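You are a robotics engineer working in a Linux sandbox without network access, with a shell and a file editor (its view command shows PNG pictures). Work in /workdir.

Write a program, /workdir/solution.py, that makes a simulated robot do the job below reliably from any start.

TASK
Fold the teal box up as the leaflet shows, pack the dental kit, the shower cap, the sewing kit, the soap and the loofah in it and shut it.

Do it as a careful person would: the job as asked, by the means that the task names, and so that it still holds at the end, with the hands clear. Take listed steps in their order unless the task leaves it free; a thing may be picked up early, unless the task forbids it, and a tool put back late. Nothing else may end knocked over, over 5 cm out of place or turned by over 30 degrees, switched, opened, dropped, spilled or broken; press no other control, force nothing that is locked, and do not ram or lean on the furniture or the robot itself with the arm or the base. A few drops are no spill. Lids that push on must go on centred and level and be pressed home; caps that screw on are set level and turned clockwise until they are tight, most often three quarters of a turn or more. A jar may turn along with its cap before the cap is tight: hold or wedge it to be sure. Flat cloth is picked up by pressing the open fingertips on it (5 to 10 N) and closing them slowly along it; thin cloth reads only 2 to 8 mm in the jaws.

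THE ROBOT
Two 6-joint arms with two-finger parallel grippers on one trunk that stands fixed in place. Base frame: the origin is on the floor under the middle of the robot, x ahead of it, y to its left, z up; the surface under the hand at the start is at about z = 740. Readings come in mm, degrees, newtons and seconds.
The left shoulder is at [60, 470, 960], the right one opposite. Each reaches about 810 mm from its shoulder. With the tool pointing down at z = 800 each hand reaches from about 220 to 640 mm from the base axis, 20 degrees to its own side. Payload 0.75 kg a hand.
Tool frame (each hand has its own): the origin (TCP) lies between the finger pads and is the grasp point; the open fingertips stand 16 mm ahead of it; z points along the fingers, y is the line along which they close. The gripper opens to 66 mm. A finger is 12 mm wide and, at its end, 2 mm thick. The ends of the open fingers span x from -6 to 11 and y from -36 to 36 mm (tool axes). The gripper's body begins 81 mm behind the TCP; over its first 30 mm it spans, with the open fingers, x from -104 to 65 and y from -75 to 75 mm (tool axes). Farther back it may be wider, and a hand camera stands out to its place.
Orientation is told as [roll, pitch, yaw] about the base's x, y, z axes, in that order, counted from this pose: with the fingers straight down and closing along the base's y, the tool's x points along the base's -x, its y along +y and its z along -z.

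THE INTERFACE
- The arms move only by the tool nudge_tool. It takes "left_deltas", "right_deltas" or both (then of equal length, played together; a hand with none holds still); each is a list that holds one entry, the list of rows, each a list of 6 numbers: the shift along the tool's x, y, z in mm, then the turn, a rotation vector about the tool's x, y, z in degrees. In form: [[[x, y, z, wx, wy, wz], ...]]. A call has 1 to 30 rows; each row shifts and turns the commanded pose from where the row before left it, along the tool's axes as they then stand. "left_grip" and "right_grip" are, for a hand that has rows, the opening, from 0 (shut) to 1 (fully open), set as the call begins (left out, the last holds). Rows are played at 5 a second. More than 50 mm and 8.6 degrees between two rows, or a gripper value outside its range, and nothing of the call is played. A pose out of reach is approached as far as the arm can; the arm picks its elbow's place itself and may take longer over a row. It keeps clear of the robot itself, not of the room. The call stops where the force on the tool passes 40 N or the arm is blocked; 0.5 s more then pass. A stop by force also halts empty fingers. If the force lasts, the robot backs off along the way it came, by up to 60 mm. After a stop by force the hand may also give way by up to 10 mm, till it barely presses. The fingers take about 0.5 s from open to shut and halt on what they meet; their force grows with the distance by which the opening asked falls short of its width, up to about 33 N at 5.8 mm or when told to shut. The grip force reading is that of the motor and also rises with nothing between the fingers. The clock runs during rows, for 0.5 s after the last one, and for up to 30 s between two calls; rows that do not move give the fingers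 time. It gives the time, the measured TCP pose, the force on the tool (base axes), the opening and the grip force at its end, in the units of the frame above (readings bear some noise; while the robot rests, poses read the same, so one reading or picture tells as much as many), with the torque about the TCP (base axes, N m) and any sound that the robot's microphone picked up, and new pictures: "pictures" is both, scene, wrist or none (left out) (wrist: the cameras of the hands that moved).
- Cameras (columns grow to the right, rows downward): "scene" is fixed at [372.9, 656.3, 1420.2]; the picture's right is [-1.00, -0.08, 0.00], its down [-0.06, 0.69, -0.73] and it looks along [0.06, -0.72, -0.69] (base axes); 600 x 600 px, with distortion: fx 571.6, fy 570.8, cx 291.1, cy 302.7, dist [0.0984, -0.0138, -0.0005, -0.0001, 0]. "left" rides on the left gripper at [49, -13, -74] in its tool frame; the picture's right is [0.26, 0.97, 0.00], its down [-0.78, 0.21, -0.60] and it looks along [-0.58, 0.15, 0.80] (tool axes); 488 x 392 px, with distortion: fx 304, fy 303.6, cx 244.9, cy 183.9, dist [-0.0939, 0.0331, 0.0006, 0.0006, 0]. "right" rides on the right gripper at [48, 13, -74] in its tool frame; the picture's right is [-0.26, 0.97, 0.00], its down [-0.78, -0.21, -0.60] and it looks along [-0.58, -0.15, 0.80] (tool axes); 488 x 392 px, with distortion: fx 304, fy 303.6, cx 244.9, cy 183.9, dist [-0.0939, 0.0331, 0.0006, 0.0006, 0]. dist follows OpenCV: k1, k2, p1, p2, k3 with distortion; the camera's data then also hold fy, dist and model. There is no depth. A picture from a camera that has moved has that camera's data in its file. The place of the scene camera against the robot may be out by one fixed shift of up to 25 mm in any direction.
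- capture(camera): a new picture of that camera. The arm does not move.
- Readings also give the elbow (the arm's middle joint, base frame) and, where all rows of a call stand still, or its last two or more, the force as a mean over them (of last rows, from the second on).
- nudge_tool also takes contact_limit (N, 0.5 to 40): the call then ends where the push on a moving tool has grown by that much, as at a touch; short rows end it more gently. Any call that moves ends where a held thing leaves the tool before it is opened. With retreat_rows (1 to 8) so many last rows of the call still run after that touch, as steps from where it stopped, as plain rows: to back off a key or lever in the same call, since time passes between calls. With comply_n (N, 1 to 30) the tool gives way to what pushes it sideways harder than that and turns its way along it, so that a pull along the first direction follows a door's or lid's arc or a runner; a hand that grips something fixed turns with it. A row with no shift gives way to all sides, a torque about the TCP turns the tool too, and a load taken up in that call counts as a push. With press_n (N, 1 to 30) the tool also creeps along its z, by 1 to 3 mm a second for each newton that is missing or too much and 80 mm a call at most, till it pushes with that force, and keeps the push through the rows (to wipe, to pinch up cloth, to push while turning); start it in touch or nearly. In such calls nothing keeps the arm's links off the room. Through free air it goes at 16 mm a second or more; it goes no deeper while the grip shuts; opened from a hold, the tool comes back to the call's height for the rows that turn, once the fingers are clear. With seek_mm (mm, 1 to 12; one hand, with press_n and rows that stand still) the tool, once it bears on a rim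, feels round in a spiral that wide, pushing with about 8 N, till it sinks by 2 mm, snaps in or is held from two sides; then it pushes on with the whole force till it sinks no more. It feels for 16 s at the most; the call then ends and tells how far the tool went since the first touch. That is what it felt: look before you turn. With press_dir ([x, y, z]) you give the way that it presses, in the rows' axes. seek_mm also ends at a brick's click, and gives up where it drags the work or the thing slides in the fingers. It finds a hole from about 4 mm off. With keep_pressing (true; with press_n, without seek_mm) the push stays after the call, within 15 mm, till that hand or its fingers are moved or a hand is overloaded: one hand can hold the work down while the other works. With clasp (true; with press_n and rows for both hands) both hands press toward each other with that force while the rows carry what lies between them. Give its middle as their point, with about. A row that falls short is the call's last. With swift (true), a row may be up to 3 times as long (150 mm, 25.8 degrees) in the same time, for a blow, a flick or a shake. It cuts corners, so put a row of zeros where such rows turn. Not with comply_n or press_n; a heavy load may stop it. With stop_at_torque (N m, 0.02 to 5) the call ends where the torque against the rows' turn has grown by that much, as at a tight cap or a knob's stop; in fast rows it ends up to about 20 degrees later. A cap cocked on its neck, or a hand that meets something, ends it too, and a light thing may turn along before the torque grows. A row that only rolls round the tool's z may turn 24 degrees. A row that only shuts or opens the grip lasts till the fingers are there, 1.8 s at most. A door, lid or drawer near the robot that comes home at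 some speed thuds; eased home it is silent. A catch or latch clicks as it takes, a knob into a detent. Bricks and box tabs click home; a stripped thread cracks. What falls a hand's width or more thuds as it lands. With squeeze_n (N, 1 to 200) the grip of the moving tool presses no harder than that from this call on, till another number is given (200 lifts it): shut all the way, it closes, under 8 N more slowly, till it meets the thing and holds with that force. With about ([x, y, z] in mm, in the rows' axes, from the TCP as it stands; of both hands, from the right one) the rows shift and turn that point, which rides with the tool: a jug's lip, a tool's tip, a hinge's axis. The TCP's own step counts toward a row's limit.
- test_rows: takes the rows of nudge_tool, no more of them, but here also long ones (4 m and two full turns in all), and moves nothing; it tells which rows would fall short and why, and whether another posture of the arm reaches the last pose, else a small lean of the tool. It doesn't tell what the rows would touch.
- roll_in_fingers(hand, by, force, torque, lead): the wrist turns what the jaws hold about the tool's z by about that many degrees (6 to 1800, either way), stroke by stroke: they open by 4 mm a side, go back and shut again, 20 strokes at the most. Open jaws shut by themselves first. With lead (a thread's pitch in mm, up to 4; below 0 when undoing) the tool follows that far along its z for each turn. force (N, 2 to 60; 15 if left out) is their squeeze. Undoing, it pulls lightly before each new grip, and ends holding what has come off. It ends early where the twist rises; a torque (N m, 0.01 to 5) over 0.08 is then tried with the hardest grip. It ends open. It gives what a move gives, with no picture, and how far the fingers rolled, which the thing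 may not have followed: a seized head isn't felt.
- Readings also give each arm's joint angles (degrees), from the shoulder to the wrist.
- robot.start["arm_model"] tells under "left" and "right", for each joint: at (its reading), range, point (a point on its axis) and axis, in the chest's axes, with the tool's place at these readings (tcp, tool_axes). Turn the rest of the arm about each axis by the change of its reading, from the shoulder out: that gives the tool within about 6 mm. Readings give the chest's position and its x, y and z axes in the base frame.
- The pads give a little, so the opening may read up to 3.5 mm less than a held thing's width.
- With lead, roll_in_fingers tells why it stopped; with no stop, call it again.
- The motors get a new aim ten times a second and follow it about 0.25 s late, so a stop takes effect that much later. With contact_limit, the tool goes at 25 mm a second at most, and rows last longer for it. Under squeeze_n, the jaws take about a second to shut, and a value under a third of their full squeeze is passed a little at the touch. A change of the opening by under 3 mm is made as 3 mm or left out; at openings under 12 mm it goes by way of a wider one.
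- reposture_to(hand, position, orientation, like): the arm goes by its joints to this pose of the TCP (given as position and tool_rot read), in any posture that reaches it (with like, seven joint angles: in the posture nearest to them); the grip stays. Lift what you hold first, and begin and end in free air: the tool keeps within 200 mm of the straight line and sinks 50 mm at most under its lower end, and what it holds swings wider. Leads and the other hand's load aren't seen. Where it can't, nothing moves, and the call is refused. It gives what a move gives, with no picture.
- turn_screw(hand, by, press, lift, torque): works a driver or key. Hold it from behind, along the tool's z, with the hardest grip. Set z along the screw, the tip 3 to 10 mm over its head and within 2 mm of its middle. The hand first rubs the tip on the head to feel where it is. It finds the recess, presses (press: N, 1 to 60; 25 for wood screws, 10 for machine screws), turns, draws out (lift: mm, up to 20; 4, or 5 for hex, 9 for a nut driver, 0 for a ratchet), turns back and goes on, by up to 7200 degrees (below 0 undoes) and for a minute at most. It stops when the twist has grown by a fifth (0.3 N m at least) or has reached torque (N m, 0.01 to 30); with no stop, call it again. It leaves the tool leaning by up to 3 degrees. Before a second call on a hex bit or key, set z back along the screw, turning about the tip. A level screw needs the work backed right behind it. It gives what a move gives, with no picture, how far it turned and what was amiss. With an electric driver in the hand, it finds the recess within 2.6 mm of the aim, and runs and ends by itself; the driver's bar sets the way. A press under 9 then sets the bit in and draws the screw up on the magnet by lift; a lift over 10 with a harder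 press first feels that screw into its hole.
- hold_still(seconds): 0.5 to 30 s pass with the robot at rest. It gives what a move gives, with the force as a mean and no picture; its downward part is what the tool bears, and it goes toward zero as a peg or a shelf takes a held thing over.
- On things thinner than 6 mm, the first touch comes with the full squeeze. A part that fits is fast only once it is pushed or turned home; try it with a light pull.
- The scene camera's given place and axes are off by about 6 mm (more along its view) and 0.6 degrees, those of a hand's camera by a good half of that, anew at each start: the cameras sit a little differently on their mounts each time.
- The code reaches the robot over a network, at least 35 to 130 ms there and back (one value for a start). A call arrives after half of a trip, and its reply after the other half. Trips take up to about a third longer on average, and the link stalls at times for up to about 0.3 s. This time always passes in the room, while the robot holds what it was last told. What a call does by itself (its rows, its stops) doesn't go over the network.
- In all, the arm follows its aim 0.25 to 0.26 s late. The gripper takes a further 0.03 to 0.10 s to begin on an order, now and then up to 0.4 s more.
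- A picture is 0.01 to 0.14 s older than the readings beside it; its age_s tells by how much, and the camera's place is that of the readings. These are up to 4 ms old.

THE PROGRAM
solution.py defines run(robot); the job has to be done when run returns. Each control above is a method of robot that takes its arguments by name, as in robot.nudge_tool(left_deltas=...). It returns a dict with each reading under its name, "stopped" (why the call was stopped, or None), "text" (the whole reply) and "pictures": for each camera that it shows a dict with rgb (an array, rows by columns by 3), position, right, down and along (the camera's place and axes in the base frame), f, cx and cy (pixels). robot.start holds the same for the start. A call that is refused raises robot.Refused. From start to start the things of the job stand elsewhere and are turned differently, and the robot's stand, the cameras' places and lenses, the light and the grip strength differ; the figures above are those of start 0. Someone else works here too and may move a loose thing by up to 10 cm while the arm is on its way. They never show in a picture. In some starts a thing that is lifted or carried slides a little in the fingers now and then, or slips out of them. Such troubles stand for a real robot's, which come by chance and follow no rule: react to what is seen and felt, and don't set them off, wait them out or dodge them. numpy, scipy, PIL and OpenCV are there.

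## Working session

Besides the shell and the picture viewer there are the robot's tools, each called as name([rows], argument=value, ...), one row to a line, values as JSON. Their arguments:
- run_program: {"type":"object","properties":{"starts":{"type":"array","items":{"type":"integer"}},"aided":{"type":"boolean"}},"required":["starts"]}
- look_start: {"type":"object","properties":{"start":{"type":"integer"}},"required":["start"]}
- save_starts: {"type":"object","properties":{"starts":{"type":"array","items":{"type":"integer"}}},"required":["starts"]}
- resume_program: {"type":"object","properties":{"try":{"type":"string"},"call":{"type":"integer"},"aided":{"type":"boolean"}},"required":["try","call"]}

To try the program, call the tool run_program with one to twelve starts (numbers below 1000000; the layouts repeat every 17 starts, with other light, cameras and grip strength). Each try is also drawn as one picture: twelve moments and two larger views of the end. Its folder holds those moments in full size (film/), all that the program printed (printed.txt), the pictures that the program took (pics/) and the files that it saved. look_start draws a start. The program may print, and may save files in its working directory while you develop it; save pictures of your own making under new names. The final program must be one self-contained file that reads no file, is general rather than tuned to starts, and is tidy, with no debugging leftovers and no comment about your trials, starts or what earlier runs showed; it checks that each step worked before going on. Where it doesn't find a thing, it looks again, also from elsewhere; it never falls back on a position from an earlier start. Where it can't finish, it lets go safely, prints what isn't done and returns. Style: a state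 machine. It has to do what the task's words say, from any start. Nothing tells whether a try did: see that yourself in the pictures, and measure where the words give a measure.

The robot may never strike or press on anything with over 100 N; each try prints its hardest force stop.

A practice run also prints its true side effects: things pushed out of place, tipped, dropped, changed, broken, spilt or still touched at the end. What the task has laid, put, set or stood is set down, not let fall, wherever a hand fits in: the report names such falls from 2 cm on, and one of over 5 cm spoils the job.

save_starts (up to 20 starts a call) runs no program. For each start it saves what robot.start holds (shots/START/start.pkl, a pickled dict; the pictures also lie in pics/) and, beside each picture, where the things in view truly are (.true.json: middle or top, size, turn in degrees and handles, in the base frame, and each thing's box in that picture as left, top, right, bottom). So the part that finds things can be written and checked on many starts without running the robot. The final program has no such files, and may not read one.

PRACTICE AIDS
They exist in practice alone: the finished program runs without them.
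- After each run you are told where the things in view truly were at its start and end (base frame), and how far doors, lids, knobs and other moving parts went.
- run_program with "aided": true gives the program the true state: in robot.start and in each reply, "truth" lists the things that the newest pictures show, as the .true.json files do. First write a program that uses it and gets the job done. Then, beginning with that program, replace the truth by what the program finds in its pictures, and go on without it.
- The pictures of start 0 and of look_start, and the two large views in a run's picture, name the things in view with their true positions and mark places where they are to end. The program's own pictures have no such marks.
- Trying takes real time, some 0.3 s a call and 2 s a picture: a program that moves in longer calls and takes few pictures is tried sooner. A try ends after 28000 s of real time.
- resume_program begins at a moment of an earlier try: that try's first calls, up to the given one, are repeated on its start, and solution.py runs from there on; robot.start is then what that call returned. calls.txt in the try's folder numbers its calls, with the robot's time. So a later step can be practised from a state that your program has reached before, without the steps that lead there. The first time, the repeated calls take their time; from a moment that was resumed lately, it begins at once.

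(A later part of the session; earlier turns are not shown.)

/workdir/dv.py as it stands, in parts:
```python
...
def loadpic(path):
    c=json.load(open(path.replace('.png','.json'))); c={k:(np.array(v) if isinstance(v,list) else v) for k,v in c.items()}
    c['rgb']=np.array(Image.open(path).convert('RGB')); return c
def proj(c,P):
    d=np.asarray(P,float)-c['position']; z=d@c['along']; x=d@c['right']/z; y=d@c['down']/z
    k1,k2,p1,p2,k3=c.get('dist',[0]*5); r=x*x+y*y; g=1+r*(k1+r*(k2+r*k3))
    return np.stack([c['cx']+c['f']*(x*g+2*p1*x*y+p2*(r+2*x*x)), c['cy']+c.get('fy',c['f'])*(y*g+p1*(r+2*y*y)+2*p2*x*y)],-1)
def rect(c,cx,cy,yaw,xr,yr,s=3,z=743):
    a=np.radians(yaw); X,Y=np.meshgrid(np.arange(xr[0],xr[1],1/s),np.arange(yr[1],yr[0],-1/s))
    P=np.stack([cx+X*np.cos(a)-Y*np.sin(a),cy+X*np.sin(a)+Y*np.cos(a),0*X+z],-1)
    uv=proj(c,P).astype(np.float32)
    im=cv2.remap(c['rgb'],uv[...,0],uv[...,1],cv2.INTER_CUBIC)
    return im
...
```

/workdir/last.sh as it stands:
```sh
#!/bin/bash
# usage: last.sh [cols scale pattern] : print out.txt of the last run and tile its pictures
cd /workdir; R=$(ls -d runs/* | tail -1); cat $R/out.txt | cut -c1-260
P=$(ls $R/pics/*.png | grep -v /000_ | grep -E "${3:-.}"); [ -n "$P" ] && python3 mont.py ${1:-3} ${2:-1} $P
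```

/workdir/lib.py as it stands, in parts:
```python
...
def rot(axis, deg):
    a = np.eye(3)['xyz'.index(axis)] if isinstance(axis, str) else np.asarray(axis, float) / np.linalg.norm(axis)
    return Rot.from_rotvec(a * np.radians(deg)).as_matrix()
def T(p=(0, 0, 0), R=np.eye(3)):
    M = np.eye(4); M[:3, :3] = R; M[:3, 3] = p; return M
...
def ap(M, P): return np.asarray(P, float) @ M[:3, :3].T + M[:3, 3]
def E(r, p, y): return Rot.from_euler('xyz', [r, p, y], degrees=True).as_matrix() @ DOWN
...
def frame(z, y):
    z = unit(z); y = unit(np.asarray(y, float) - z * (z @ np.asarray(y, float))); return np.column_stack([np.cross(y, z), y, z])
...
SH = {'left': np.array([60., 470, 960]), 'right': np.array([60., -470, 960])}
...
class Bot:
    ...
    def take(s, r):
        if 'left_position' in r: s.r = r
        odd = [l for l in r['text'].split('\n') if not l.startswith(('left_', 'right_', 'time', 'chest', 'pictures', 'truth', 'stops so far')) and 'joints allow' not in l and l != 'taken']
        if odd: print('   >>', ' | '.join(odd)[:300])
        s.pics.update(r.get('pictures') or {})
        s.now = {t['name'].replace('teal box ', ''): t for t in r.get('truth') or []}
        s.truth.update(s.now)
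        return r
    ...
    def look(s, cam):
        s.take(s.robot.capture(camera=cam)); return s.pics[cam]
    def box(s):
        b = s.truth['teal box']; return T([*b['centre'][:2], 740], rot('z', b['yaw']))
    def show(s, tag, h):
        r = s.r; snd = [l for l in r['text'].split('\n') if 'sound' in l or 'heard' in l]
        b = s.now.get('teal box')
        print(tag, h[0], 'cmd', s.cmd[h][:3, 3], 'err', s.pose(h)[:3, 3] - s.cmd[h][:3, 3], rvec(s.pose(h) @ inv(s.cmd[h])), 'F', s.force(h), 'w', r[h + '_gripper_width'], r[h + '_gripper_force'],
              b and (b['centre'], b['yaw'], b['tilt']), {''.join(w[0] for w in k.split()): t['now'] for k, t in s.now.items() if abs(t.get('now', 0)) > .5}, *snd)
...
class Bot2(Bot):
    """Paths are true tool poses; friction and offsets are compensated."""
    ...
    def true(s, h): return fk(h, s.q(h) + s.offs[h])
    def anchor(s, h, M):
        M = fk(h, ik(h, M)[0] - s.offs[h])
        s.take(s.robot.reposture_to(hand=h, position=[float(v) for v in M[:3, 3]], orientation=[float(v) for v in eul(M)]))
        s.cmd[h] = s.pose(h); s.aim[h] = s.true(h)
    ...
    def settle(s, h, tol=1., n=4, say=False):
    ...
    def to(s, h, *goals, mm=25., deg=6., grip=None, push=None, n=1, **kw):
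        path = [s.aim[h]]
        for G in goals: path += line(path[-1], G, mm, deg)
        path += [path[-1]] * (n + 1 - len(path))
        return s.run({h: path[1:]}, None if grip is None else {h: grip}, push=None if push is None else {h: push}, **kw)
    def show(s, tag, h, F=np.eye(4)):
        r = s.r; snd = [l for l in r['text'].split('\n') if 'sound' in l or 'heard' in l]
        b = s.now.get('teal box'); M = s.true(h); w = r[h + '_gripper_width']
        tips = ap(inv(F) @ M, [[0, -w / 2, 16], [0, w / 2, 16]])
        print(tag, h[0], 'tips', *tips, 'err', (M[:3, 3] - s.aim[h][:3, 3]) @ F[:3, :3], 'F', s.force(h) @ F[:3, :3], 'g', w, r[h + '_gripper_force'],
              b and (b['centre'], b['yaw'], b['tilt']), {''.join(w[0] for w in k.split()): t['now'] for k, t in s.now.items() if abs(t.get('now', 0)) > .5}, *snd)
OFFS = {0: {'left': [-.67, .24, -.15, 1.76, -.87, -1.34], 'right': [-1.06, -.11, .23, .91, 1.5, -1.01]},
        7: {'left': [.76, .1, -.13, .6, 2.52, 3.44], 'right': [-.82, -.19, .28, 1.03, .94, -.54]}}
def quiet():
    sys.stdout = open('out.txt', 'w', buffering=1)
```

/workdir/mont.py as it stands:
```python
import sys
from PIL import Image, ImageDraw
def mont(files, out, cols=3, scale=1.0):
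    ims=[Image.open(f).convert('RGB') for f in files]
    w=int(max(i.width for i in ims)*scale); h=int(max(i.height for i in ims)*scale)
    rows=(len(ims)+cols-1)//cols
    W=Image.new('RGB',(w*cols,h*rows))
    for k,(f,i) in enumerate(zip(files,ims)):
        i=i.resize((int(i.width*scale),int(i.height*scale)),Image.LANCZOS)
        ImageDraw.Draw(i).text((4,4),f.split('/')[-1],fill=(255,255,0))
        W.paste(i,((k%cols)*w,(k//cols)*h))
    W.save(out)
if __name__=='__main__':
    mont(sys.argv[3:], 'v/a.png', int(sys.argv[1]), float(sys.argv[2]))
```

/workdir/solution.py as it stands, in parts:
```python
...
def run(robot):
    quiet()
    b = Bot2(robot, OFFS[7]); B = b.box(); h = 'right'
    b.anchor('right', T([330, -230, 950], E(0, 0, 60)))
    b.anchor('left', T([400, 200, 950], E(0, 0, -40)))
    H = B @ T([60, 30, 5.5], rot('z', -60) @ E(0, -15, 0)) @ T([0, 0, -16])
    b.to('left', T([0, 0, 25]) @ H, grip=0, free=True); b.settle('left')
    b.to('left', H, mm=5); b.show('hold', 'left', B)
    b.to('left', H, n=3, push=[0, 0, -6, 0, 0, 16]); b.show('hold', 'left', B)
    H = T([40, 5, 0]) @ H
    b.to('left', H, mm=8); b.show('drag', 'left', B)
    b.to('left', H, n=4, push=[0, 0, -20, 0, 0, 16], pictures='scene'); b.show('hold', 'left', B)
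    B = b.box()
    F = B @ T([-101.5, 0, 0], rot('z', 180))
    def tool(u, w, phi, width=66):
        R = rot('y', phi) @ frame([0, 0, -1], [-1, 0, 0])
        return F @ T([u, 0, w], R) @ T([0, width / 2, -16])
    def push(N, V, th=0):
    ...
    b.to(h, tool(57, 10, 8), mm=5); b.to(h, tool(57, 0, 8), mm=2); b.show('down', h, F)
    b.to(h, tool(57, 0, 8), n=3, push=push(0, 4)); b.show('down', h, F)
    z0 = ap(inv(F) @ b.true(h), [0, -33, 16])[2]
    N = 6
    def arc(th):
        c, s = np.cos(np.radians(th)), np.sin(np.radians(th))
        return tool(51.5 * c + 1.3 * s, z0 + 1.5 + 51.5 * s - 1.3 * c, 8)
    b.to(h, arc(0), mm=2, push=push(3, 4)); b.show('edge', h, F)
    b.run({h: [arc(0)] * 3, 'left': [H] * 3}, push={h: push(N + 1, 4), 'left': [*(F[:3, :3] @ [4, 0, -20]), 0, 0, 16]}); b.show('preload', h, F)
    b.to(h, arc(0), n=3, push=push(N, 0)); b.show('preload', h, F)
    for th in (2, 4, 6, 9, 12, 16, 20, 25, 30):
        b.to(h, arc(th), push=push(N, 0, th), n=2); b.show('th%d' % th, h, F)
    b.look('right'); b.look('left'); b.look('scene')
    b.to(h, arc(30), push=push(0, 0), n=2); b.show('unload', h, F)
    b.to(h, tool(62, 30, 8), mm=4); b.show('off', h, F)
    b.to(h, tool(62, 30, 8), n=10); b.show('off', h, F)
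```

run_program(starts=[7], aided=true)

```text
start 7: the program ran to its end; ended at 48 s after 36 calls; force stops 0; side effects: welcome is still touched; picture: runs/017_start7/film.png
truly, at the start (base frame, mm): teal box middle [379.0, 50.0, 741.0], turned 11.0 degrees; dental kit middle [334.0, -379.0, 758.0], turned 101.0 degrees; teal box inside top [379.0, 52.0, 743.0], turned 11.0 degrees; shower cap middle [424.0, -411.0, 758.0], turned 101.0 degrees; sewing kit middle [406.0, -317.0, 756.0], turned 101.0 degrees; soap middle [510.0, -395.0, 757.0], turned 101.0 degrees; loofah middle [492.0, -300.0, 759.0], turned 101.0 degrees; teal box left front ear middle [277.0, -85.0, 741.0], turned to -0.0 degrees (shut 90.0, open 0.0); teal box left side middle [255.0, 25.0, 741.0], turned to 0.0 degrees (shut 90.0, open 0.0); teal box front wall middle [402.0, -60.0, 741.0], turned to -0.0 degrees (shut 90.0, open 0.0); teal box wall top middle [407.0, -88.0, 741.0], turned to -0.0 degrees (shut 90.0, open 0.0); teal box inner wall middle [413.0, -116.0, 741.0], turned to -0.0 degrees (shut 90.0, open 0.0); teal box left back ear middle [233.0, 135.0, 741.0], turned to 0.0 degrees (shut 90.0, open 0.0); teal box back wall middle [357.0, 160.0, 741.0], turned to -0.0 degrees (shut 90.0, open 0.0); teal box right front ear middle [526.0, -35.0, 741.0], turned to -0.0 degrees (shut 90.0, open 0.0); teal box right side middle [504.0, 75.0, 741.0], turned to 0.0 degrees (shut 90.0, open 0.0)
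truly, at the end (base frame, mm): teal box middle [408.0, 45.0, 741.0], turned 12.0 degrees; dental kit middle [334.0, -379.0, 758.0], turned 101.0 degrees; teal box inside top [407.0, 47.0, 743.0], turned 12.0 degrees; shower cap middle [424.0, -411.0, 758.0], turned 101.0 degrees; sewing kit middle [406.0, -317.0, 756.0], turned 101.0 degrees; soap middle [510.0, -395.0, 757.0], turned 101.0 degrees; loofah middle [492.0, -300.0, 759.0], turned 101.0 degrees; teal box left side middle [283.0, 20.0, 742.0], turned to 0.0 degrees (shut 90.0, open 0.0); teal box right side middle [532.0, 71.0, 742.0], turned to 0.0 degrees (shut 90.0, open 0.0); teal box back wall middle [385.0, 155.0, 741.0], turned to 0.0 degrees (shut 90.0, open 0.0); teal box right back ear middle [510.0, 180.0, 742.0], turned to 0.0 degrees (shut 90.0, open 0.0); teal box left front ear middle [306.0, -90.0, 742.0], turned to 0.0 degrees (shut 90.0, open 0.0); teal box left back ear middle [261.0, 129.0, 742.0], turned to 0.0 degrees (shut 90.0, open 0.0); teal box front wall middle [430.0, -65.0, 742.0], turned to 0.0 degrees (shut 90.0, open 0.0); teal box right front ear middle [555.0, -39.0, 742.0], turned to 0.0 degrees (shut 90.0, open 0.0); teal box wall top middle [436.0, -93.0, 742.0], turned to -0.0 degrees (shut 90.0, open 0.0)
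truly, parts that move: teal box left front ear turns from 90 (shut) to 0 (open) degrees: -0 at the start, -0 to -0 on the way, 0 at the end; teal box left side turns from 90 (shut) to 0 (open) degrees: 0 at the start, 0 to 7.1 on the way, 0 at the end; teal box front wall turns from 90 (shut) to 0 (open) degrees: -0 at the start, -0 to -0 on the way, 0 at the end; teal box wall top turns from 90 (shut) to 0 (open) degrees: -0 at the start, -0 to -0 on the way, -0 at the end; teal box inner wall turns from 90 (shut) to 0 (open) degrees: -0 at the start, -0 to -0 on the way, -0 at the end; teal box left back ear turns from 90 (shut) to 0 (open) degrees: 0 at the start, 0 to 0 on the way, 0 at the end; teal box back wall turns from 90 (shut) to 0 (open) degrees: -0 at the start, -0 to -0 on the way, 0 at the end; teal box right front ear turns from 90 (shut) to 0 (open) degrees: -0 at the start, -0 to -0 on the way, 0 at the end
```

```bash
cd /workdir && ./last.sh 2 1
```

```text
hold l tips [58.6 30.   5.9] [58.6 30.   5.9] err [-1.4 -0.   0.4] F [ 1.3 -2.1  1.9] g 0.0 17.0 ([379.0, 50.0, 741.0], 11.0, 0) {}
hold l tips [58.3 30.   5.5] [58.3 30.   5.5] err [-1.7  0.   0. ] F [ 3.6 -4.3  8.7] g 0.0 16.6 ([379.0, 50.0, 741.0], 11.0, 0) {}
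drag l tips [86.6 19.9  5.4] [86.6 19.9  5.4] err [-13.4  -7.3  -0.1] F [-9.2  6.9 11.1] g 0.0 16.7 ([407.0, 44.0, 741.0], 12.0, 0) {}
hold l tips [87.2 19.7  4.9] [87.2 19.7  4.9] err [-12.8  -7.5  -0.6] F [-0.7 -6.7 24.8] g 0.0 16.2 ([407.0, 44.0, 741.0], 12.0, 0) {}
 r tips [57.1  0.4 39.6] [-8.2  0.3 49. ] err [ 0.2  0.3 -0.3] F [ -6.5 -10.5  -2. ] g 66.0 0.1 ([408.0, 44.0, 741.0], 12.0, 0) {}
down r tips [56.9 -0.7  2.2] [-8.4 -0.7 11.5] err [-0.1 -0.7  2.3] F [-0.9 -1.1  2.5] g 66.0 0.0 ([408.0, 45.0, 741.0], 12.0, 0) {}
down r tips [56.9 -0.8  1.9] [-8.4 -1.  11.4] err [-0.  -0.9  2.1] F [-0.  -2.1  7.6] g 66.0 0.0 ([408.0, 45.0, 741.0], 12.0, 0) {}
edge r tips [50.8  1.   1.9] [-14.5  -0.2  11.4] err [-0.6  0.2 -0.1] F [8.8 8.7 3.9] g 66.0 0.0 ([408.0, 45.0, 741.0], 12.0, 0) {}
preload r tips [50.2  0.3  2. ] [-15.   -1.   11.6] err [-1.1 -0.5  0. ] F [ 5.7 -1.8 -2.7] g 66.0 0.3 ([408.0, 45.0, 741.0], 12.0, 0) {}
preload r tips [50.1 -0.1  2. ] [-15.2  -1.7  11.7] err [-1.2 -1.   0.1] F [ 4.1 -3.6 -4.3] g 66.0 0.0 ([408.0, 45.0, 741.0], 12.0, 0) {}
th2 r tips [50.1 -0.1  2. ] [-15.2  -1.6  11.7] err [-1.2 -0.9 -1.7] F [ 2.8 -3.3 -5.6] g 66.0 0.7 ([408.0, 45.0, 741.0], 12.0, 0) {}
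th4 r tips [49.8  0.1  2.8] [-15.4  -1.4  12.5] err [-1.5 -0.7 -2.7] F [ 3.3 -2.6 -5.4] g 66.0 0.1 ([408.0, 45.0, 741.0], 12.0, 0) {'ls': 1.0}
th6 r tips [49.8  0.2  4.8] [-15.5  -1.2  14.5] err [-1.4 -0.6 -2.5] F [ 1.2 -6.3 -6.5] g 66.0 0.1 ([408.0, 45.0, 741.0], 12.0, 0) {'ls': 3.2}
th9 r tips [49.8 -0.2  6.8] [-15.5  -1.6  16.5] err [-1.1 -0.9 -3.2] F [-0.4 -8.3 -6.4] g 66.0 0.1 ([408.0, 45.0, 741.0], 12.0, 0) {'ls': 5.4}
th12 r tips [49.6 -0.2  8.2] [-15.7  -1.6  18. ] err [-0.9 -1.  -4.3] F [-0.1 -6.8 -7. ] g 66.0 0.1 ([408.0, 45.0, 741.0], 12.0, 0) {'ls': 7.1}
th16 r tips [33.3  9.5 16.3] [-31.9  10.3  26.5] err [-16.2   9.8   0.4] F [-0.6  1.  -4.7] g 66.0 0.1 ([408.0, 45.0, 741.0], 12.0, 0) {}
th20 r tips [32.9  9.4 18.9] [-32.3  10.   29.1] err [-15.6   9.6  -0.4] F [-0.4 -0.1 -4.6] g 66.0 0.1 ([408.0, 45.0, 741.0], 12.0, 0) {}
th25 r tips [32.   9.2 22.5] [-33.2   9.8  32.7] err [-14.9   9.4  -1. ] F [-0.4  0.1 -4.4] g 66.0 0.0 ([408.0, 45.0, 741.0], 12.0, 0) {}
th30 r tips [31.1  9.7 24.9] [-34.1  10.3  35.1] err [-13.8   9.9  -2.7] F [ 0.1  0.9 -4.6] g 66.0 0.1 ([408.0, 45.0, 741.0], 12.0, 0) {}
unload r tips [45.9  0.6 27.2] [-19.4  -0.2  36.5] err [ 0.7  0.1 -0.8] F [-7.1 -8.9 -5.2] g 66.0 0.1 ([408.0, 45.0, 741.0], 12.0, 0) {}
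off r tips [60.8  0.4 29.7] [-4.5  0.5 38.8] err [-1.2  0.5 -0.4] F [ -6.4 -10.5  -4.2] g 66.0 0.1 ([408.0, 45.0, 741.0], 12.0, 0) {}
off r tips [60.8  0.4 29.6] [-4.5  0.5 38.7] err [-1.2  0.5 -0.5] F [ -6.5 -10.8  -3.4] g 66.0 0.0 ([408.0, 45.0, 741.0], 12.0, 0) {}
```

```bash
cd /workdir && python3 - <<'E'
s=open('solution.py').read()
s=s.replace("N = 6","N = 14").replace("[4, 0, -20]","[10, 0, -24]").replace("H = T([40, 5, 0]) @ H","H = T([50, 12, 0]) @ H")
s=s.replace("for th in (2, 4, 6, 9, 12, 16, 20, 25, 30):","for th in (4, 8, 12, 16, 20, 24, 28, 32, 36, 40, 45):").replace("arc(30)","arc(45)").replace("tool(62, 30, 8)","tool(62, 45, 8)")
open('solution.py','w').write(s)
E
```

```text
(no output)
```

run_program(starts=[7], aided=true)

```text
start 7: the program ran to its end; ended at 50 s after 38 calls; force stops 0; side effects: welcome is still touched; picture: runs/018_start7/film.png
truly, at the start (base frame, mm): teal box middle [379.0, 50.0, 741.0], turned 11.0 degrees; dental kit middle [334.0, -379.0, 758.0], turned 101.0 degrees; teal box inside top [379.0, 52.0, 743.0], turned 11.0 degrees; shower cap middle [424.0, -411.0, 758.0], turned 101.0 degrees; sewing kit middle [406.0, -317.0, 756.0], turned 101.0 degrees; soap middle [510.0, -395.0, 757.0], turned 101.0 degrees; loofah middle [492.0, -300.0, 759.0], turned 101.0 degrees; teal box left front ear middle [277.0, -85.0, 741.0], turned to -0.0 degrees (shut 90.0, open 0.0); teal box left side middle [255.0, 25.0, 741.0], turned to 0.0 degrees (shut 90.0, open 0.0); teal box front wall middle [402.0, -60.0, 741.0], turned to -0.0 degrees (shut 90.0, open 0.0); teal box wall top middle [407.0, -88.0, 741.0], turned to -0.0 degrees (shut 90.0, open 0.0); teal box inner wall middle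 [413.0, -116.0, 741.0], turned to -0.0 degrees (shut 90.0, open 0.0); teal box left back ear middle [233.0, 135.0, 741.0], turned to 0.0 degrees (shut 90.0, open 0.0); teal box back wall middle [357.0, 160.0, 741.0], turned to -0.0 degrees (shut 90.0, open 0.0); teal box right front ear middle [526.0, -35.0, 741.0], turned to -0.0 degrees (shut 90.0, open 0.0); teal box right side middle [504.0, 75.0, 741.0], turned to 0.0 degrees (shut 90.0, open 0.0)
truly, at the end (base frame, mm): teal box middle [416.0, 51.0, 741.0], turned 12.0 degrees; dental kit middle [334.0, -379.0, 758.0], turned 101.0 degrees; teal box inside top [416.0, 52.0, 743.0], turned 12.0 degrees; shower cap middle [424.0, -411.0, 758.0], turned 101.0 degrees; sewing kit middle [406.0, -317.0, 756.0], turned 101.0 degrees; soap middle [510.0, -395.0, 757.0], turned 101.0 degrees; loofah middle [492.0, -300.0, 759.0], turned 101.0 degrees; teal box left side middle [292.0, 24.0, 742.0], turned to 0.5 degrees (shut 90.0, open 0.0); teal box right side middle [540.0, 78.0, 742.0], turned to 0.0 degrees (shut 90.0, open 0.0); teal box back wall middle [392.0, 160.0, 741.0], turned to 0.0 degrees (shut 90.0, open 0.0); teal box right back ear middle [516.0, 187.0, 742.0], turned to 0.1 degrees (shut 90.0, open 0.0); teal box left front ear middle [316.0, -86.0, 742.0], turned to 0.0 degrees (shut 90.0, open 0.0); teal box left back ear middle [268.0, 133.0, 742.0], turned to 0.0 degrees (shut 90.0, open 0.0); teal box front wall middle [440.0, -59.0, 742.0], turned to 0.0 degrees (shut 90.0, open 0.0); teal box right front ear middle [564.0, -32.0, 742.0], turned to -0.0 degrees (shut 90.0, open 0.0); teal box wall top middle [446.0, -87.0, 742.0], turned to -0.0 degrees (shut 90.0, open 0.0)
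truly, parts that move: teal box left front ear turns from 90 (shut) to 0 (open) degrees: -0 at the start, -0 to -0 on the way, 0 at the end; teal box left side turns from 90 (shut) to 0 (open) degrees: 0 at the start, 0 to 15.3 on the way, 0.5 at the end; teal box front wall turns from 90 (shut) to 0 (open) degrees: -0 at the start, -0 to -0 on the way, 0 at the end; teal box wall top turns from 90 (shut) to 0 (open) degrees: -0 at the start, -0 to -0 on the way, -0 at the end; teal box inner wall turns from 90 (shut) to 0 (open) degrees: -0 at the start, -0 to -0 on the way, -0 at the end; teal box left back ear turns from 90 (shut) to 0 (open) degrees: 0 at the start, 0 to 0 on the way, 0 at the end; teal box back wall turns from 90 (shut) to 0 (open) degrees: -0 at the start, -0 to -0 on the way, 0 at the end; teal box right front ear turns from 90 (shut) to 0 (open) degrees: -0 at the start, -0 to -0 on the way, -0 at the end
```

```bash
cd /workdir && ./last.sh 2 1
```

```text
hold l tips [60.1 30.9  5.9] [60.1 30.9  5.9] err [0.1 0.9 0.4] F [-0.1  0.4  5.1] g 0.0 16.7 ([379.0, 50.0, 741.0], 11.0, 0) {}
hold l tips [59.9 30.9  5.6] [59.9 30.9  5.6] err [-0.1  0.9  0.1] F [ 1.8 -1.5  9.2] g 0.0 16.9 ([379.0, 50.0, 741.0], 11.0, 0) {}
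drag l tips [98.8 24.7  5.5] [98.8 24.7  5.5] err [-12.3  -7.5   0. ] F [-8.5  5.4 10.6] g 0.0 16.7 ([416.0, 49.0, 741.0], 12.0, 0) {}
hold l tips [98.9 24.5  5. ] [98.9 24.5  5. ] err [-12.3  -7.7  -0.5] F [-0.5 -6.1 26.8] g 0.0 16.8 ([416.0, 49.0, 741.0], 12.0, 0) {}
 r tips [57.4  0.6 40. ] [-8.   0.5 49. ] err [ 0.3  0.5 -0.1] F [-5.6 -8.3 -2.3] g 66.0 0.1 ([416.0, 49.0, 741.0], 12.0, 0) {}
down r tips [56.8 -1.2  2.8] [-8.6 -1.1 11.9] err [-0.2 -1.2  2.8] F [-1.3 -1.6  2.5] g 66.0 0.0 ([416.0, 49.0, 741.0], 12.0, 0) {}
down r tips [56.9 -1.2  1.7] [-8.4 -1.7 11. ] err [-0.  -1.4  1.8] F [1.8 0.8 9.6] g 66.0 0.0 ([416.0, 49.0, 741.0], 12.0, 0) {}
edge r tips [52.9 -0.9  2. ] [-12.4  -2.5  11.2] err [ 1.5 -1.8  0.1] F [7.3 6.9 3.3] g 66.0 0.1 ([416.0, 49.0, 741.0], 12.0, 0) {}
preload r tips [50.  -1.3  1.7] [-15.2  -3.1  11.8] err [-1.2 -2.3  0.2] F [17.8  4.2 -1.3] g 66.0 0.5 ([417.0, 50.0, 741.0], 12.0, 0) {}
preload r tips [49.9 -1.5  1.7] [-15.3  -3.1  12. ] err [-1.3 -2.3  0.3] F [ 9.3 -6.1 -4.3] g 66.0 0.0 ([417.0, 50.0, 741.0], 12.0, 0) {}
th4 r tips [49.9 -1.5  1.7] [-15.3  -3.   12. ] err [-1.2 -2.3 -3.3] F [ 8.3 -5.1 -4.7] g 66.0 0.1 ([417.0, 50.0, 741.0], 12.0, 0) {}
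th8 r tips [49.9 -1.6  4.2] [-15.3  -3.1  14.3] err [-1.  -2.5 -4.4] F [ 9.8 -3.3 -6.9] g 66.0 0.4 ([417.0, 50.0, 741.0], 12.0, 0) {'ls': 2.7}
th12 r tips [49.8 -1.3  6.3] [-15.4  -2.9  16.4] err [-0.6 -2.2 -5.9] F [10.7 -1.6 -7.4] g 66.0 0.1 ([417.0, 51.0, 741.0], 12.0, 0) {'ls': 5.0}
th16 r tips [49.7 -1.5  9. ] [-15.5  -3.3  19.3] err [ 0.2 -2.5 -6.6] F [ 7.3 -4.8 -6.4] g 66.0 0.2 ([417.0, 51.0, 741.0], 12.0, 0) {'ls': 8.3}
th20 r tips [49.3 -1.2 11.1] [-15.9  -2.8  21.2] err [ 0.8 -2.1 -8.1] F [ 7.5 -3.8 -6.9] g 66.0 0.3 ([417.0, 51.0, 741.0], 12.0, 0) {'ls': 10.4}
th24 r tips [48.6 -1.1 15.3] [-16.6  -2.6  25.2] err [ 1.3 -2.1 -7.3] F [ 8.9 -2.4 -6.7] g 66.0 0.4 ([417.0, 51.0, 741.0], 12.0, 0) {'ls': 15.1}
th28 r tips [48.5 -0.9 15.8] [-16.7  -2.4  25.5] err [  2.6  -1.9 -10.2] F [ 8.1 -3.7 -6.6] g 66.0 0.2 ([417.0, 51.0, 741.0], 12.0, 0) {'ls': 15.3}
th32 r tips [12.7 20.7 24. ] [-52.3  22.8  35.2] err [-31.   21.5  -4.5] F [-0.3  0.3 -3.7] g 66.0 0.0 ([417.0, 51.0, 741.0], 12.0, 0) {}
th36 r tips [12.1 17.9 29.5] [-52.9  19.7  41. ] err [-29.6  18.5  -1.8] F [ 2.1  3.  -3. ] g 66.0 0.1 ([416.0, 51.0, 741.0], 12.0, 0) {}
th40 r tips [11.9 18.3 29.9] [-53.2  20.   40.9] err [-27.9  18.8  -4.6] F [6.4 8.7 1.5] g 66.0 0.1 ([416.0, 51.0, 741.0], 12.0, 0) {}
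th45 r tips [12.7 17.8 30.2] [-52.4  18.9  40.8] err [-24.2  18.   -7.8] F [6.1 7.8 0.9] g 66.0 0.0 ([416.0, 51.0, 741.0], 12.0, 0) {}
unload r tips [38.2 -1.9 38.6] [-27.1  -2.5  47.8] err [ 0.9 -2.3 -0.1] F [-2.3 -4.9 -5.3] g 66.0 0.0 ([416.0, 51.0, 741.0], 12.0, 0) {}
off r tips [60.8  1.  43. ] [-4.6  0.9 52.2] err [-1.2  0.9 -2. ] F [ -7.3 -10.8  -4.4] g 66.0 0.0 ([416.0, 51.0, 741.0], 12.0, 0) {}
off r tips [60.8  0.8 43.2] [-4.5  0.8 52.4] err [-1.2  0.8 -1.8] F [ -7.2 -10.6  -2. ] g 66.0 0.0 ([416.0, 51.0, 741.0], 12.0, 0) {}
```

```bash
cd /workdir
cat > top.py <<'E'
from lib import *
from dv import *
from scipy.optimize import least_squares
import itertools
from an2 import half
out={}
def corners(t):
    c=np.array(t['centre']); s=np.array(t['size'])/2
    return np.array([c+rot('z',t['yaw'])@(s*k) for k in itertools.product((-1,1),repeat=3)])
ims=[]
for s in range(17):
    c=loadpic(f'shots/{s}/pics/000_scene.png')
    th=json.load(open(f'shots/{s}/pics/000_scene.true.json'))['things']
    al={}
    for cam in ('left','right','scene'):
        for t in json.load(open(f'shots/{s}/pics/000_{cam}.true.json'))['things']: al[t['name']]=t
    its=[t for t in th if t['name'] in ('dental kit','soap','loofah','shower cap','sewing kit','teal box','sundries board')]
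    def res(x):
        cc=dict(c,position=c['position']+x); r=[]
        for t in its:
            u=proj(cc,corners(t)); r+=list(np.r_[u.min(0),u.max(0)]-t['box'])
        return np.r_[r,x/20]
    f=least_squares(res,np.zeros(3),loss='cauchy',f_scale=2); c['position']=c['position']+f.x
    items={k:t for k,t in al.items() if k in ('dental kit','soap','loofah','shower cap','sewing kit')}
    print(s,f.x,'items',len(items),'dist',[int(min(np.linalg.norm(np.array(t['centre'][:2])-SH[h][:2]) for h in SH)) for t in items.values()], 'dk',al.get('dental kit',{}).get('centre'),al.get('dental kit',{}).get('yaw'),al.get('sundries board',{}).get('centre'))
    xr=(0,900); yr=(-300,700); k=.42
    if s in (0,1,4,7,15): yr=(-500,500)
    im=rect(c,0,0,0,xr,yr,k,741).copy()
    P=lambda x,y:(int((x-xr[0])*k),int((yr[1]-y)*k))
    for x in range(0,900,100):
        for y in range(-500,701,100): cv2.drawMarker(im,P(x,y),(255,0,0) if y else (255,255,0),0,4)
    b=al['teal box']; B=T([*b['centre'][:2],0],rot('z',b['yaw']))
    for m in (1,-1): cv2.polylines(im,[np.array([P(*ap(B,[m*x,y,0])[:2]) for x,y in half])],False,(0,255,0),1)
    cv2.putText(im,str(s),(5,15),0,.6,(255,255,255),2)
    ims.append(im); out[s]=(c['position'],al)
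pickle.dump(out,open('layouts.pkl','wb'))
sel=[2,3,5,6,8,9,10,11,12,13,14,16]
Image.fromarray(np.vstack([np.hstack([ims[j] for j in sel[i:i+4]]) for i in (0,4,8)])).save('v/a.png')
E
python3 top.py
```

```text
0 [-23.47  -3.49 -12.44] items 5 dist [259, 303, 352, 384, 425] dk [268.0, -315.0, 758.0] 85.0 [359.0, -322.0, 744.0]
1 [ 13.66 -17.45 -14.89] items 5 dist [217, 303, 236, 365, 310] dk [275.0, -440.0, 758.0] 158.0 [309.0, -355.0, 744.0]
2 [ 9.99  1.11 -6.24] items 5 dist [684, 606, 646, 524, 570] dk [569.0, 12.0, 758.0] -25.0 [530.0, -71.0, 744.0]
3 [ 10.75  12.36 -15.09] items 5 dist [614, 641, 546, 631, 536] dk [612.0, -200.0, 758.0] -136.0 NoneTraceback (most recent call last):
  File "/workdir/top.py", line 23, in <module>
    f=least_squares(res,np.zeros(3),loss='cauchy',f_scale=2); c['position']=c['position']+f.x
    return func(*args, **kwargs)
    vector_fun = VectorFunction(
        fun_wrapped,
    ...<6 lines>...
        workers=workers
    )
    self._update_fun()
    ~~~~~~~~~~~~~~~~^^
    self.f = self.fun_wrapped(xp_copy(self.x))
             ~~~~~~~~~~~~~~~~^^^^^^^^^^^^^^^^^
    return np.atleast_1d(self.fun(x))
                         ~~~~~~~~^^^
    return self.f(x, *self.args, **self.kwargs)
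           ~~~~~~^^^^^^^^^^^^^^^^^^^^^^^^^^^^^^
  File "/workdir/top.py", line 21, in res
    u=proj(cc,corners(t)); r+=list(np.r_[u.min(0),u.max(0)]-t['box'])
                                                            ~^^^^^^^
KeyError: 'box'
```

View /workdir/v/a.png

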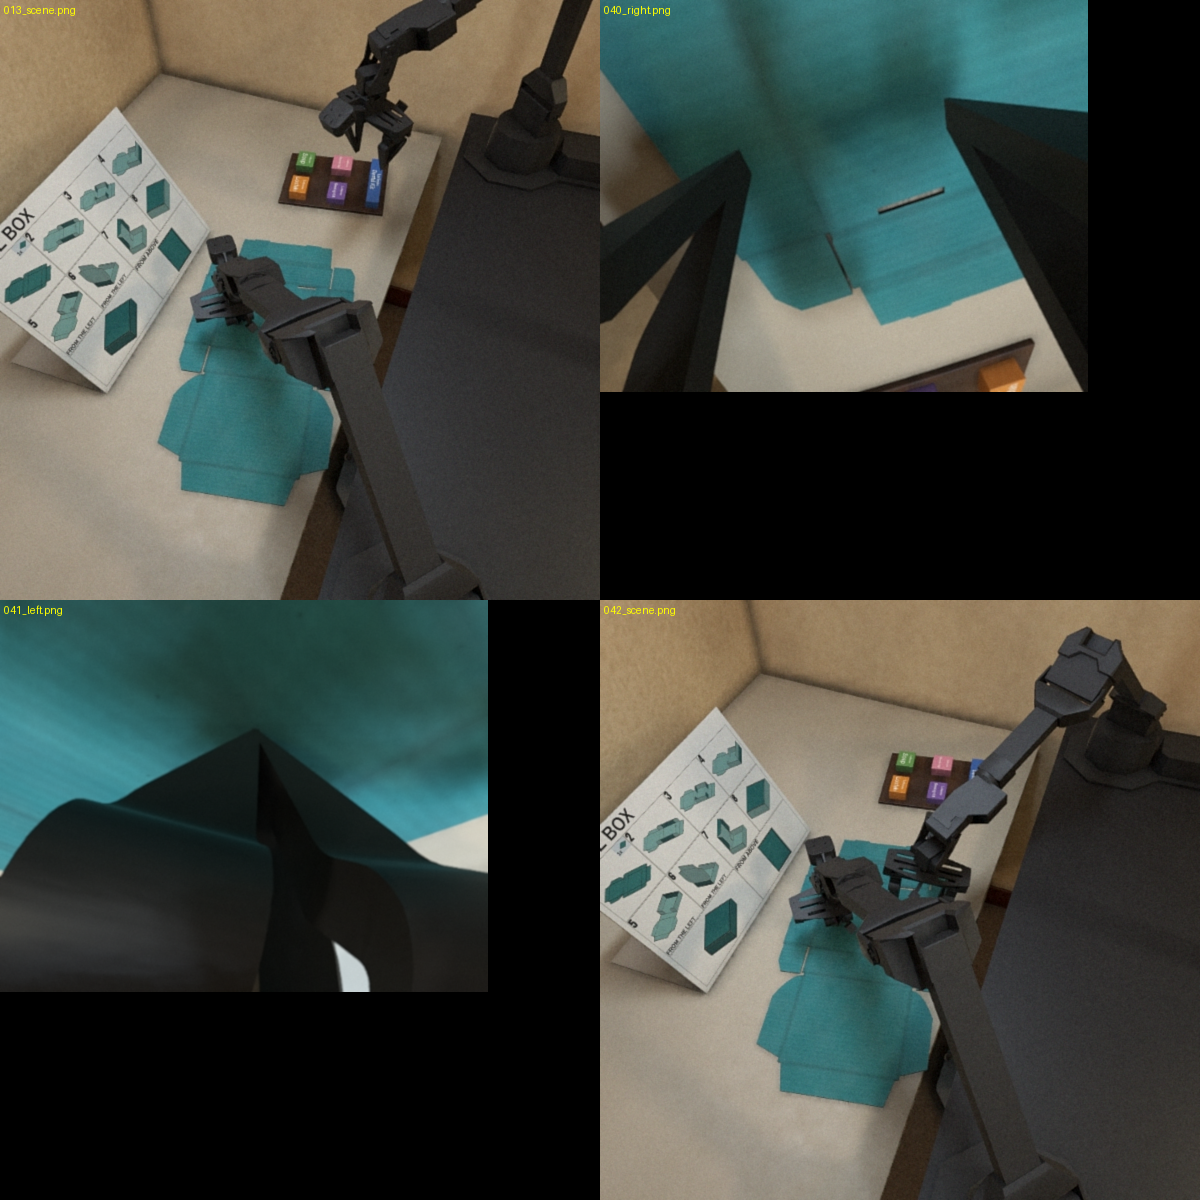

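```bash
cd /workdir && sed -i "s/its=\[t for t in th if t\['name'\]/its=[t for t in th if 'box' in t and t['name']/" top.py && python3 top.py 2>&1 | tail -17
```

```text
0 [-23.47  -3.49 -12.44] items 5 dist [259, 303, 352, 384, 425] dk [268.0, -315.0, 758.0] 85.0 [359.0, -322.0, 744.0]
1 [ 13.66 -17.45 -14.89] items 5 dist [217, 303, 236, 365, 310] dk [275.0, -440.0, 758.0] 158.0 [309.0, -355.0, 744.0]
2 [ 9.99  1.11 -6.24] items 5 dist [684, 606, 646, 524, 570] dk [569.0, 12.0, 758.0] -25.0 [530.0, -71.0, 744.0]
3 [ 10.75  12.36 -15.09] items 5 dist [614, 641, 546, 631, 536] dk [612.0, -200.0, 758.0] -136.0 None
4 [  0.68 -17.81 -14.72] items 5 dist [513, 431, 520, 401, 495] dk [503.0, -210.0, 758.0] -2.0 [501.0, -302.0, 744.0]
5 [ -2.87 -17.15 -18.25] items 5 dist [627, 662, 567, 659, 565] dk [604.0, -157.0, 758.0] -137.0 [542.0, -89.0, 744.0]
6 [-10.65  -3.86  -7.33] items 5 dist [522, 612, 599, 698, 616] dk [444.0, -115.0, 758.0] 142.0 [501.0, -42.0, 744.0]
7 [-13.17  -0.99  -9.27] items 5 dist [288, 368, 378, 456, 464] dk [334.0, -379.0, 758.0] 101.0 None
8 [-12.46  -0.2    4.09] items 5 dist [713, 637, 629, 550, 541] dk [604.0, -9.0, 758.0] -54.0 None
9 [-18.17 -27.55 -19.01] items 5 dist [711, 629, 669, 595, 586] dk [627.0, 40.0, 758.0] -68.0 None
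10 [ -1.61   0.4  -18.58] items 5 dist [647, 619, 715, 611, 706] dk [532.0, 27.0, 758.0] 31.0 None
11 [14.01 16.76 -9.74] items 5 dist [633, 668, 573, 665, 569] dk [623.0, -179.0, 758.0] -139.0 None
12 [  3.72  -1.66 -10.43] items 5 dist [649, 711, 616, 727, 635] dk [514.0, -6.0, 758.0] 133.0 None
13 [12.41 13.32 -7.04] items 5 dist [707, 668, 731, 617, 649] dk [643.0, 70.0, 758.0] -32.0 None
14 [ 19.23  -2.82 -12.52] items 5 dist [650, 637, 699, 575, 625] dk [576.0, 74.0, 758.0] -19.0 None
15 [ 14.48  -6.67 -18.71] items 5 dist [503, 474, 409, 419, 343] dk [558.0, -394.0, 758.0] -118.0 None
16 [  4.92 -11.76   1.06] items 5 dist [730, 668, 639, 587, 553] dk [636.0, -20.0, 758.0] -68.0 [551.0, -56.0, 744.0]
```

View /workdir/v/a.png

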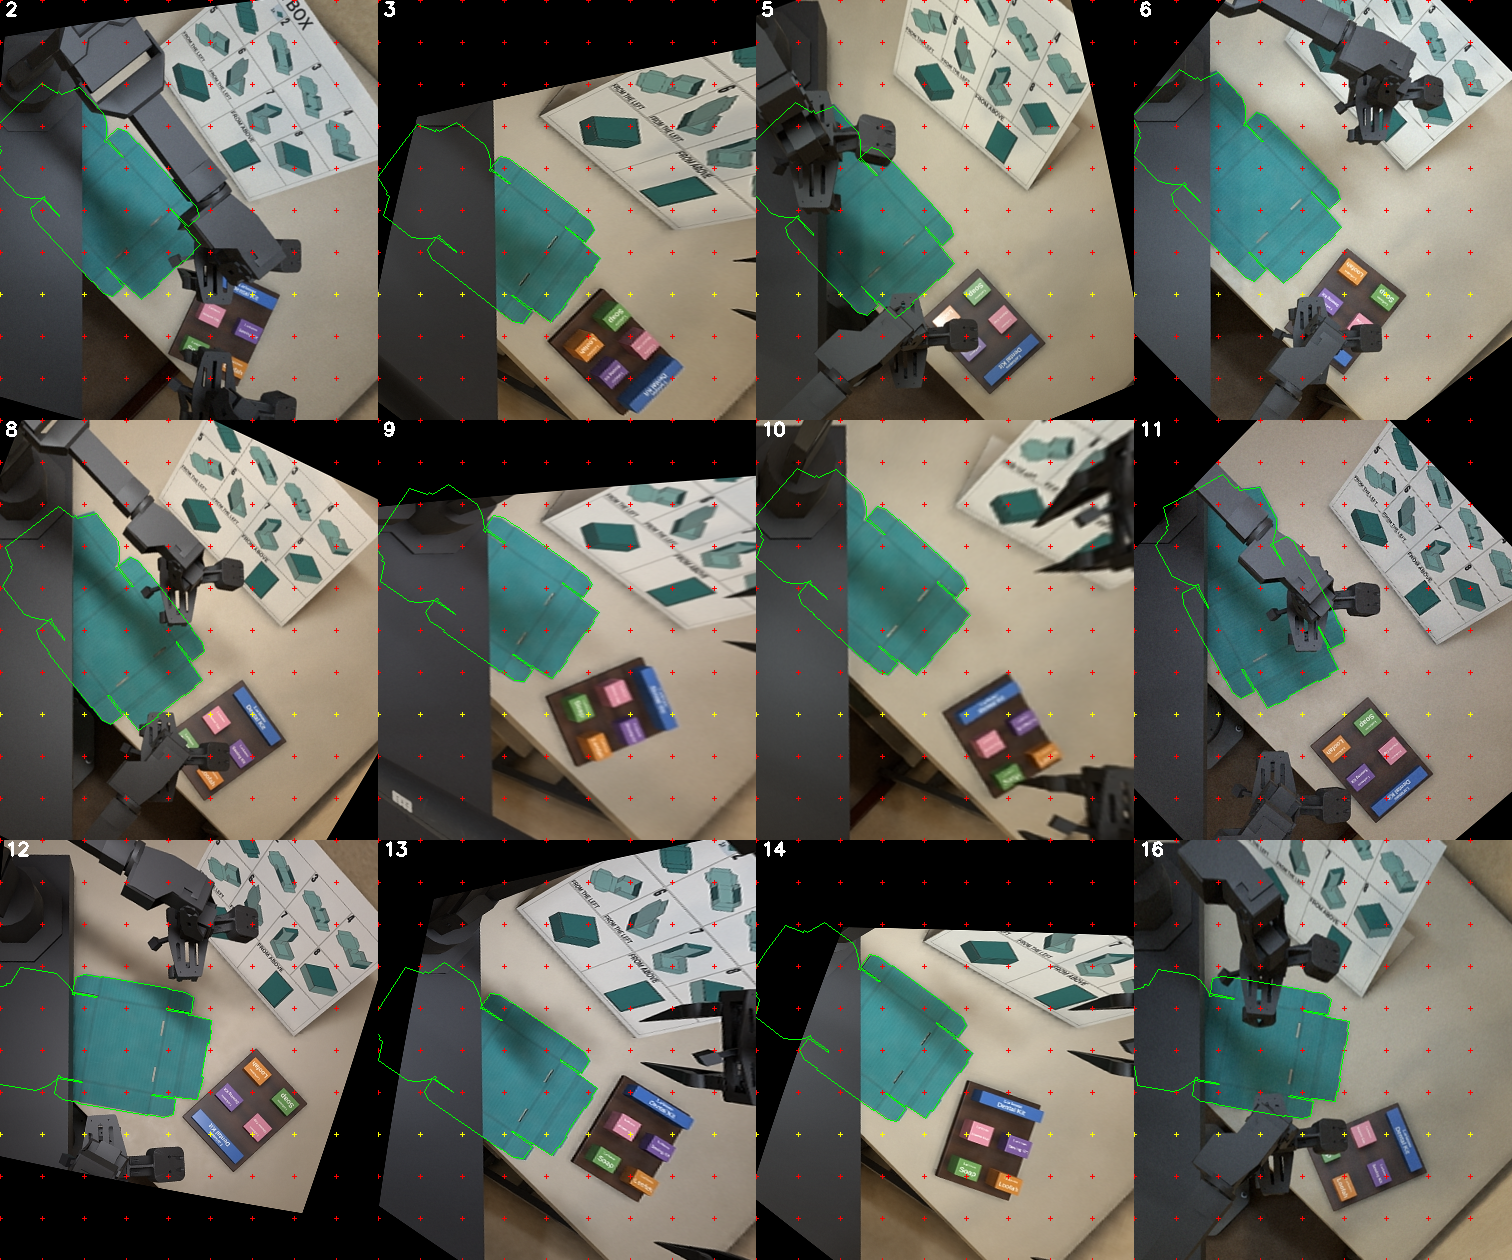

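```bash
cd /workdir && cat > solution.py <<'E'
import sys; sys.path.insert(0, '/workdir')
from lib import *
def run(robot):
    quiet()
    b = Bot2(robot, OFFS[7]); B = b.box(); h = 'left'
    F = B @ T([101.5, 45, 0]); L = 51.5
    def tool(u, w, lean, width):
        R = rot('y', -lean) @ frame([0, 0, -1], [1, 0, 0])
        return F @ T([u, 0, w], R) @ T([0, width / 2, -16])
    def push(bias, V, width): return [*(F[:3, :3] @ [-bias, 0, -V]), 0, -width / 2, 16]
    b.anchor('right', T([330, -330, 950], E(0, 0, 30)))
    b.anchor('left', T([400, 200, 950], E(0, 0, -60)))
    d = 11
    b.to(h, tool(-d, 40, -2, 66), grip=1, free=True); b.settle(h, n=5); b.show('', h, F)
    b.to(h, tool(-d, 10, -2, 66), mm=5)
    b.to(h, tool(-d, 3, -2, 66), mm=2); b.show('down', h, F)
    b.to(h, tool(-d, 3, -2, 66), n=2, push=push(0, 8, 66)); b.show('press', h, F)
    b.to(h, tool(-d, 3, -2, 66), n=3, push=push(3, 24, 66)); b.show('press', h, F)
    b.to(h, tool(-d, 3, -2, d + L), n=5, grip=0, squeeze_n=12, push=push(4, 24, d + L)); b.show('close', h, F)
    b.to(h, tool(-d, 3, -2, d + L), n=2); b.show('close', h, F)
    for th in (4, 8, 12, 16, 20, 25, 30, 40, 50, 58):
        c, s = np.cos(np.radians(th)), np.sin(np.radians(th))
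        e = np.array([d + L * c + s, 1.5 + L * s - c - 3]); w = np.hypot(*e); lean = np.degrees(np.arctan2(e[1], e[0]))
        b.to(h, tool(-d, 3, lean, w), deg=2, push=push(4, 24, w)); b.show('th%d' % th, h, F)
        if b.r[h + '_gripper_width'] < 30: break
    b.look('left'); b.look('scene')
    b.to(h, tool(-d, 3, lean, w), n=2, push=push(0, 6, w)); b.show('ease', h, F)
    b.to(h, tool(-d, 3, lean, 66), n=3, grip=1); b.show('open', h, F)
    b.to(h, tool(-d, 3, lean, 66), n=10); b.show('open', h, F)
    b.to(h, tool(-d - 20, 25, lean, 66), tool(-d - 20, 70, 0, 66), mm=10, push=[0, 0, 0, 0, 0, 16]); b.show('up', h, F)
    b.look('left'); b.show('', h, F)
E
```

```text
(no output)
```

run_program(starts=[7], aided=true)

```text
start 7: the program ran to its end; ended at 35 s after 28 calls; force stops 0; side effects: none; picture: runs/019_start7/film.png
truly, at the start (base frame, mm): teal box middle [379.0, 50.0, 741.0], turned 11.0 degrees; dental kit middle [334.0, -379.0, 758.0], turned 101.0 degrees; teal box inside top [379.0, 52.0, 743.0], turned 11.0 degrees; shower cap middle [424.0, -411.0, 758.0], turned 101.0 degrees; sewing kit middle [406.0, -317.0, 756.0], turned 101.0 degrees; soap middle [510.0, -395.0, 757.0], turned 101.0 degrees; loofah middle [492.0, -300.0, 759.0], turned 101.0 degrees; teal box left front ear middle [277.0, -85.0, 741.0], turned to -0.0 degrees (shut 90.0, open 0.0); teal box left side middle [255.0, 25.0, 741.0], turned to 0.0 degrees (shut 90.0, open 0.0); teal box front wall middle [402.0, -60.0, 741.0], turned to -0.0 degrees (shut 90.0, open 0.0); teal box wall top middle [407.0, -88.0, 741.0], turned to -0.0 degrees (shut 90.0, open 0.0); teal box inner wall middle [413.0, -116.0, 741.0], turned to -0.0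 degrees (shut 90.0, open 0.0); teal box left back ear middle [233.0, 135.0, 741.0], turned to 0.0 degrees (shut 90.0, open 0.0); teal box back wall middle [357.0, 160.0, 741.0], turned to -0.0 degrees (shut 90.0, open 0.0); teal box right front ear middle [526.0, -35.0, 741.0], turned to -0.0 degrees (shut 90.0, open 0.0); teal box right side middle [504.0, 75.0, 741.0], turned to 0.0 degrees (shut 90.0, open 0.0)
truly, at the end (base frame, mm): teal box middle [376.0, 50.0, 742.0], turned 12.0 degrees; dental kit middle [334.0, -379.0, 758.0], turned 101.0 degrees; teal box inside top [376.0, 51.0, 743.0], turned 12.0 degrees; shower cap middle [424.0, -411.0, 758.0], turned 101.0 degrees; sewing kit middle [406.0, -317.0, 756.0], turned 101.0 degrees; soap middle [510.0, -395.0, 757.0], turned 101.0 degrees; loofah middle [492.0, -300.0, 759.0], turned 101.0 degrees; teal box right side middle [501.0, 76.0, 743.0], turned to 3.8 degrees (shut 90.0, open 0.0); teal box right back ear middle [478.0, 185.0, 743.0], turned to 0.0 degrees (shut 90.0, open 0.0); teal box back wall middle [353.0, 159.0, 742.0], turned to 0.0 degrees (shut 90.0, open 0.0); teal box right front ear middle [524.0, -35.0, 743.0], turned to 0.0 degrees (shut 90.0, open 0.0); teal box front wall middle [399.0, -60.0, 742.0], turned to 0.0 degrees (shut 90.0, open 0.0); teal box right lid wing middle [445.0, 291.0, 742.0], turned to 0.0 degrees (shut 90.0, open 0.0); sundries board middle [425.0, -362.0, 744.0], turned 101.0 degrees; teal box wall top middle [405.0, -89.0, 742.0], turned to 0.0 degrees (shut 90.0, open 0.0); teal box lid middle [331.0, 264.0, 742.0], turned to -0.0 degrees (shut 90.0, open 0.0)
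truly, parts that move: teal box left front ear turns from 90 (shut) to 0 (open) degrees: -0 at the start, -0 to -0 on the way, -0 at the end; teal box left side turns from 90 (shut) to 0 (open) degrees: 0 at the start, 0 to 0 on the way, 0 at the end; teal box front wall turns from 90 (shut) to 0 (open) degrees: -0 at the start, -0 to 0.1 on the way, 0 at the end; teal box wall top turns from 90 (shut) to 0 (open) degrees: -0 at the start, -0 to -0 on the way, 0 at the end; teal box inner wall turns from 90 (shut) to 0 (open) degrees: -0 at the start, -0 to -0 on the way, 0 at the end; teal box left back ear turns from 90 (shut) to 0 (open) degrees: 0 at the start, 0 to 0 on the way, 0 at the end; teal box back wall turns from 90 (shut) to 0 (open) degrees: -0 at the start, -0 to -0 on the way, 0 at the end; teal box right front ear turns from 90 (shut) to 0 (open) degrees: -0 at the start, -0 to -0 on the way, 0 at the end
```

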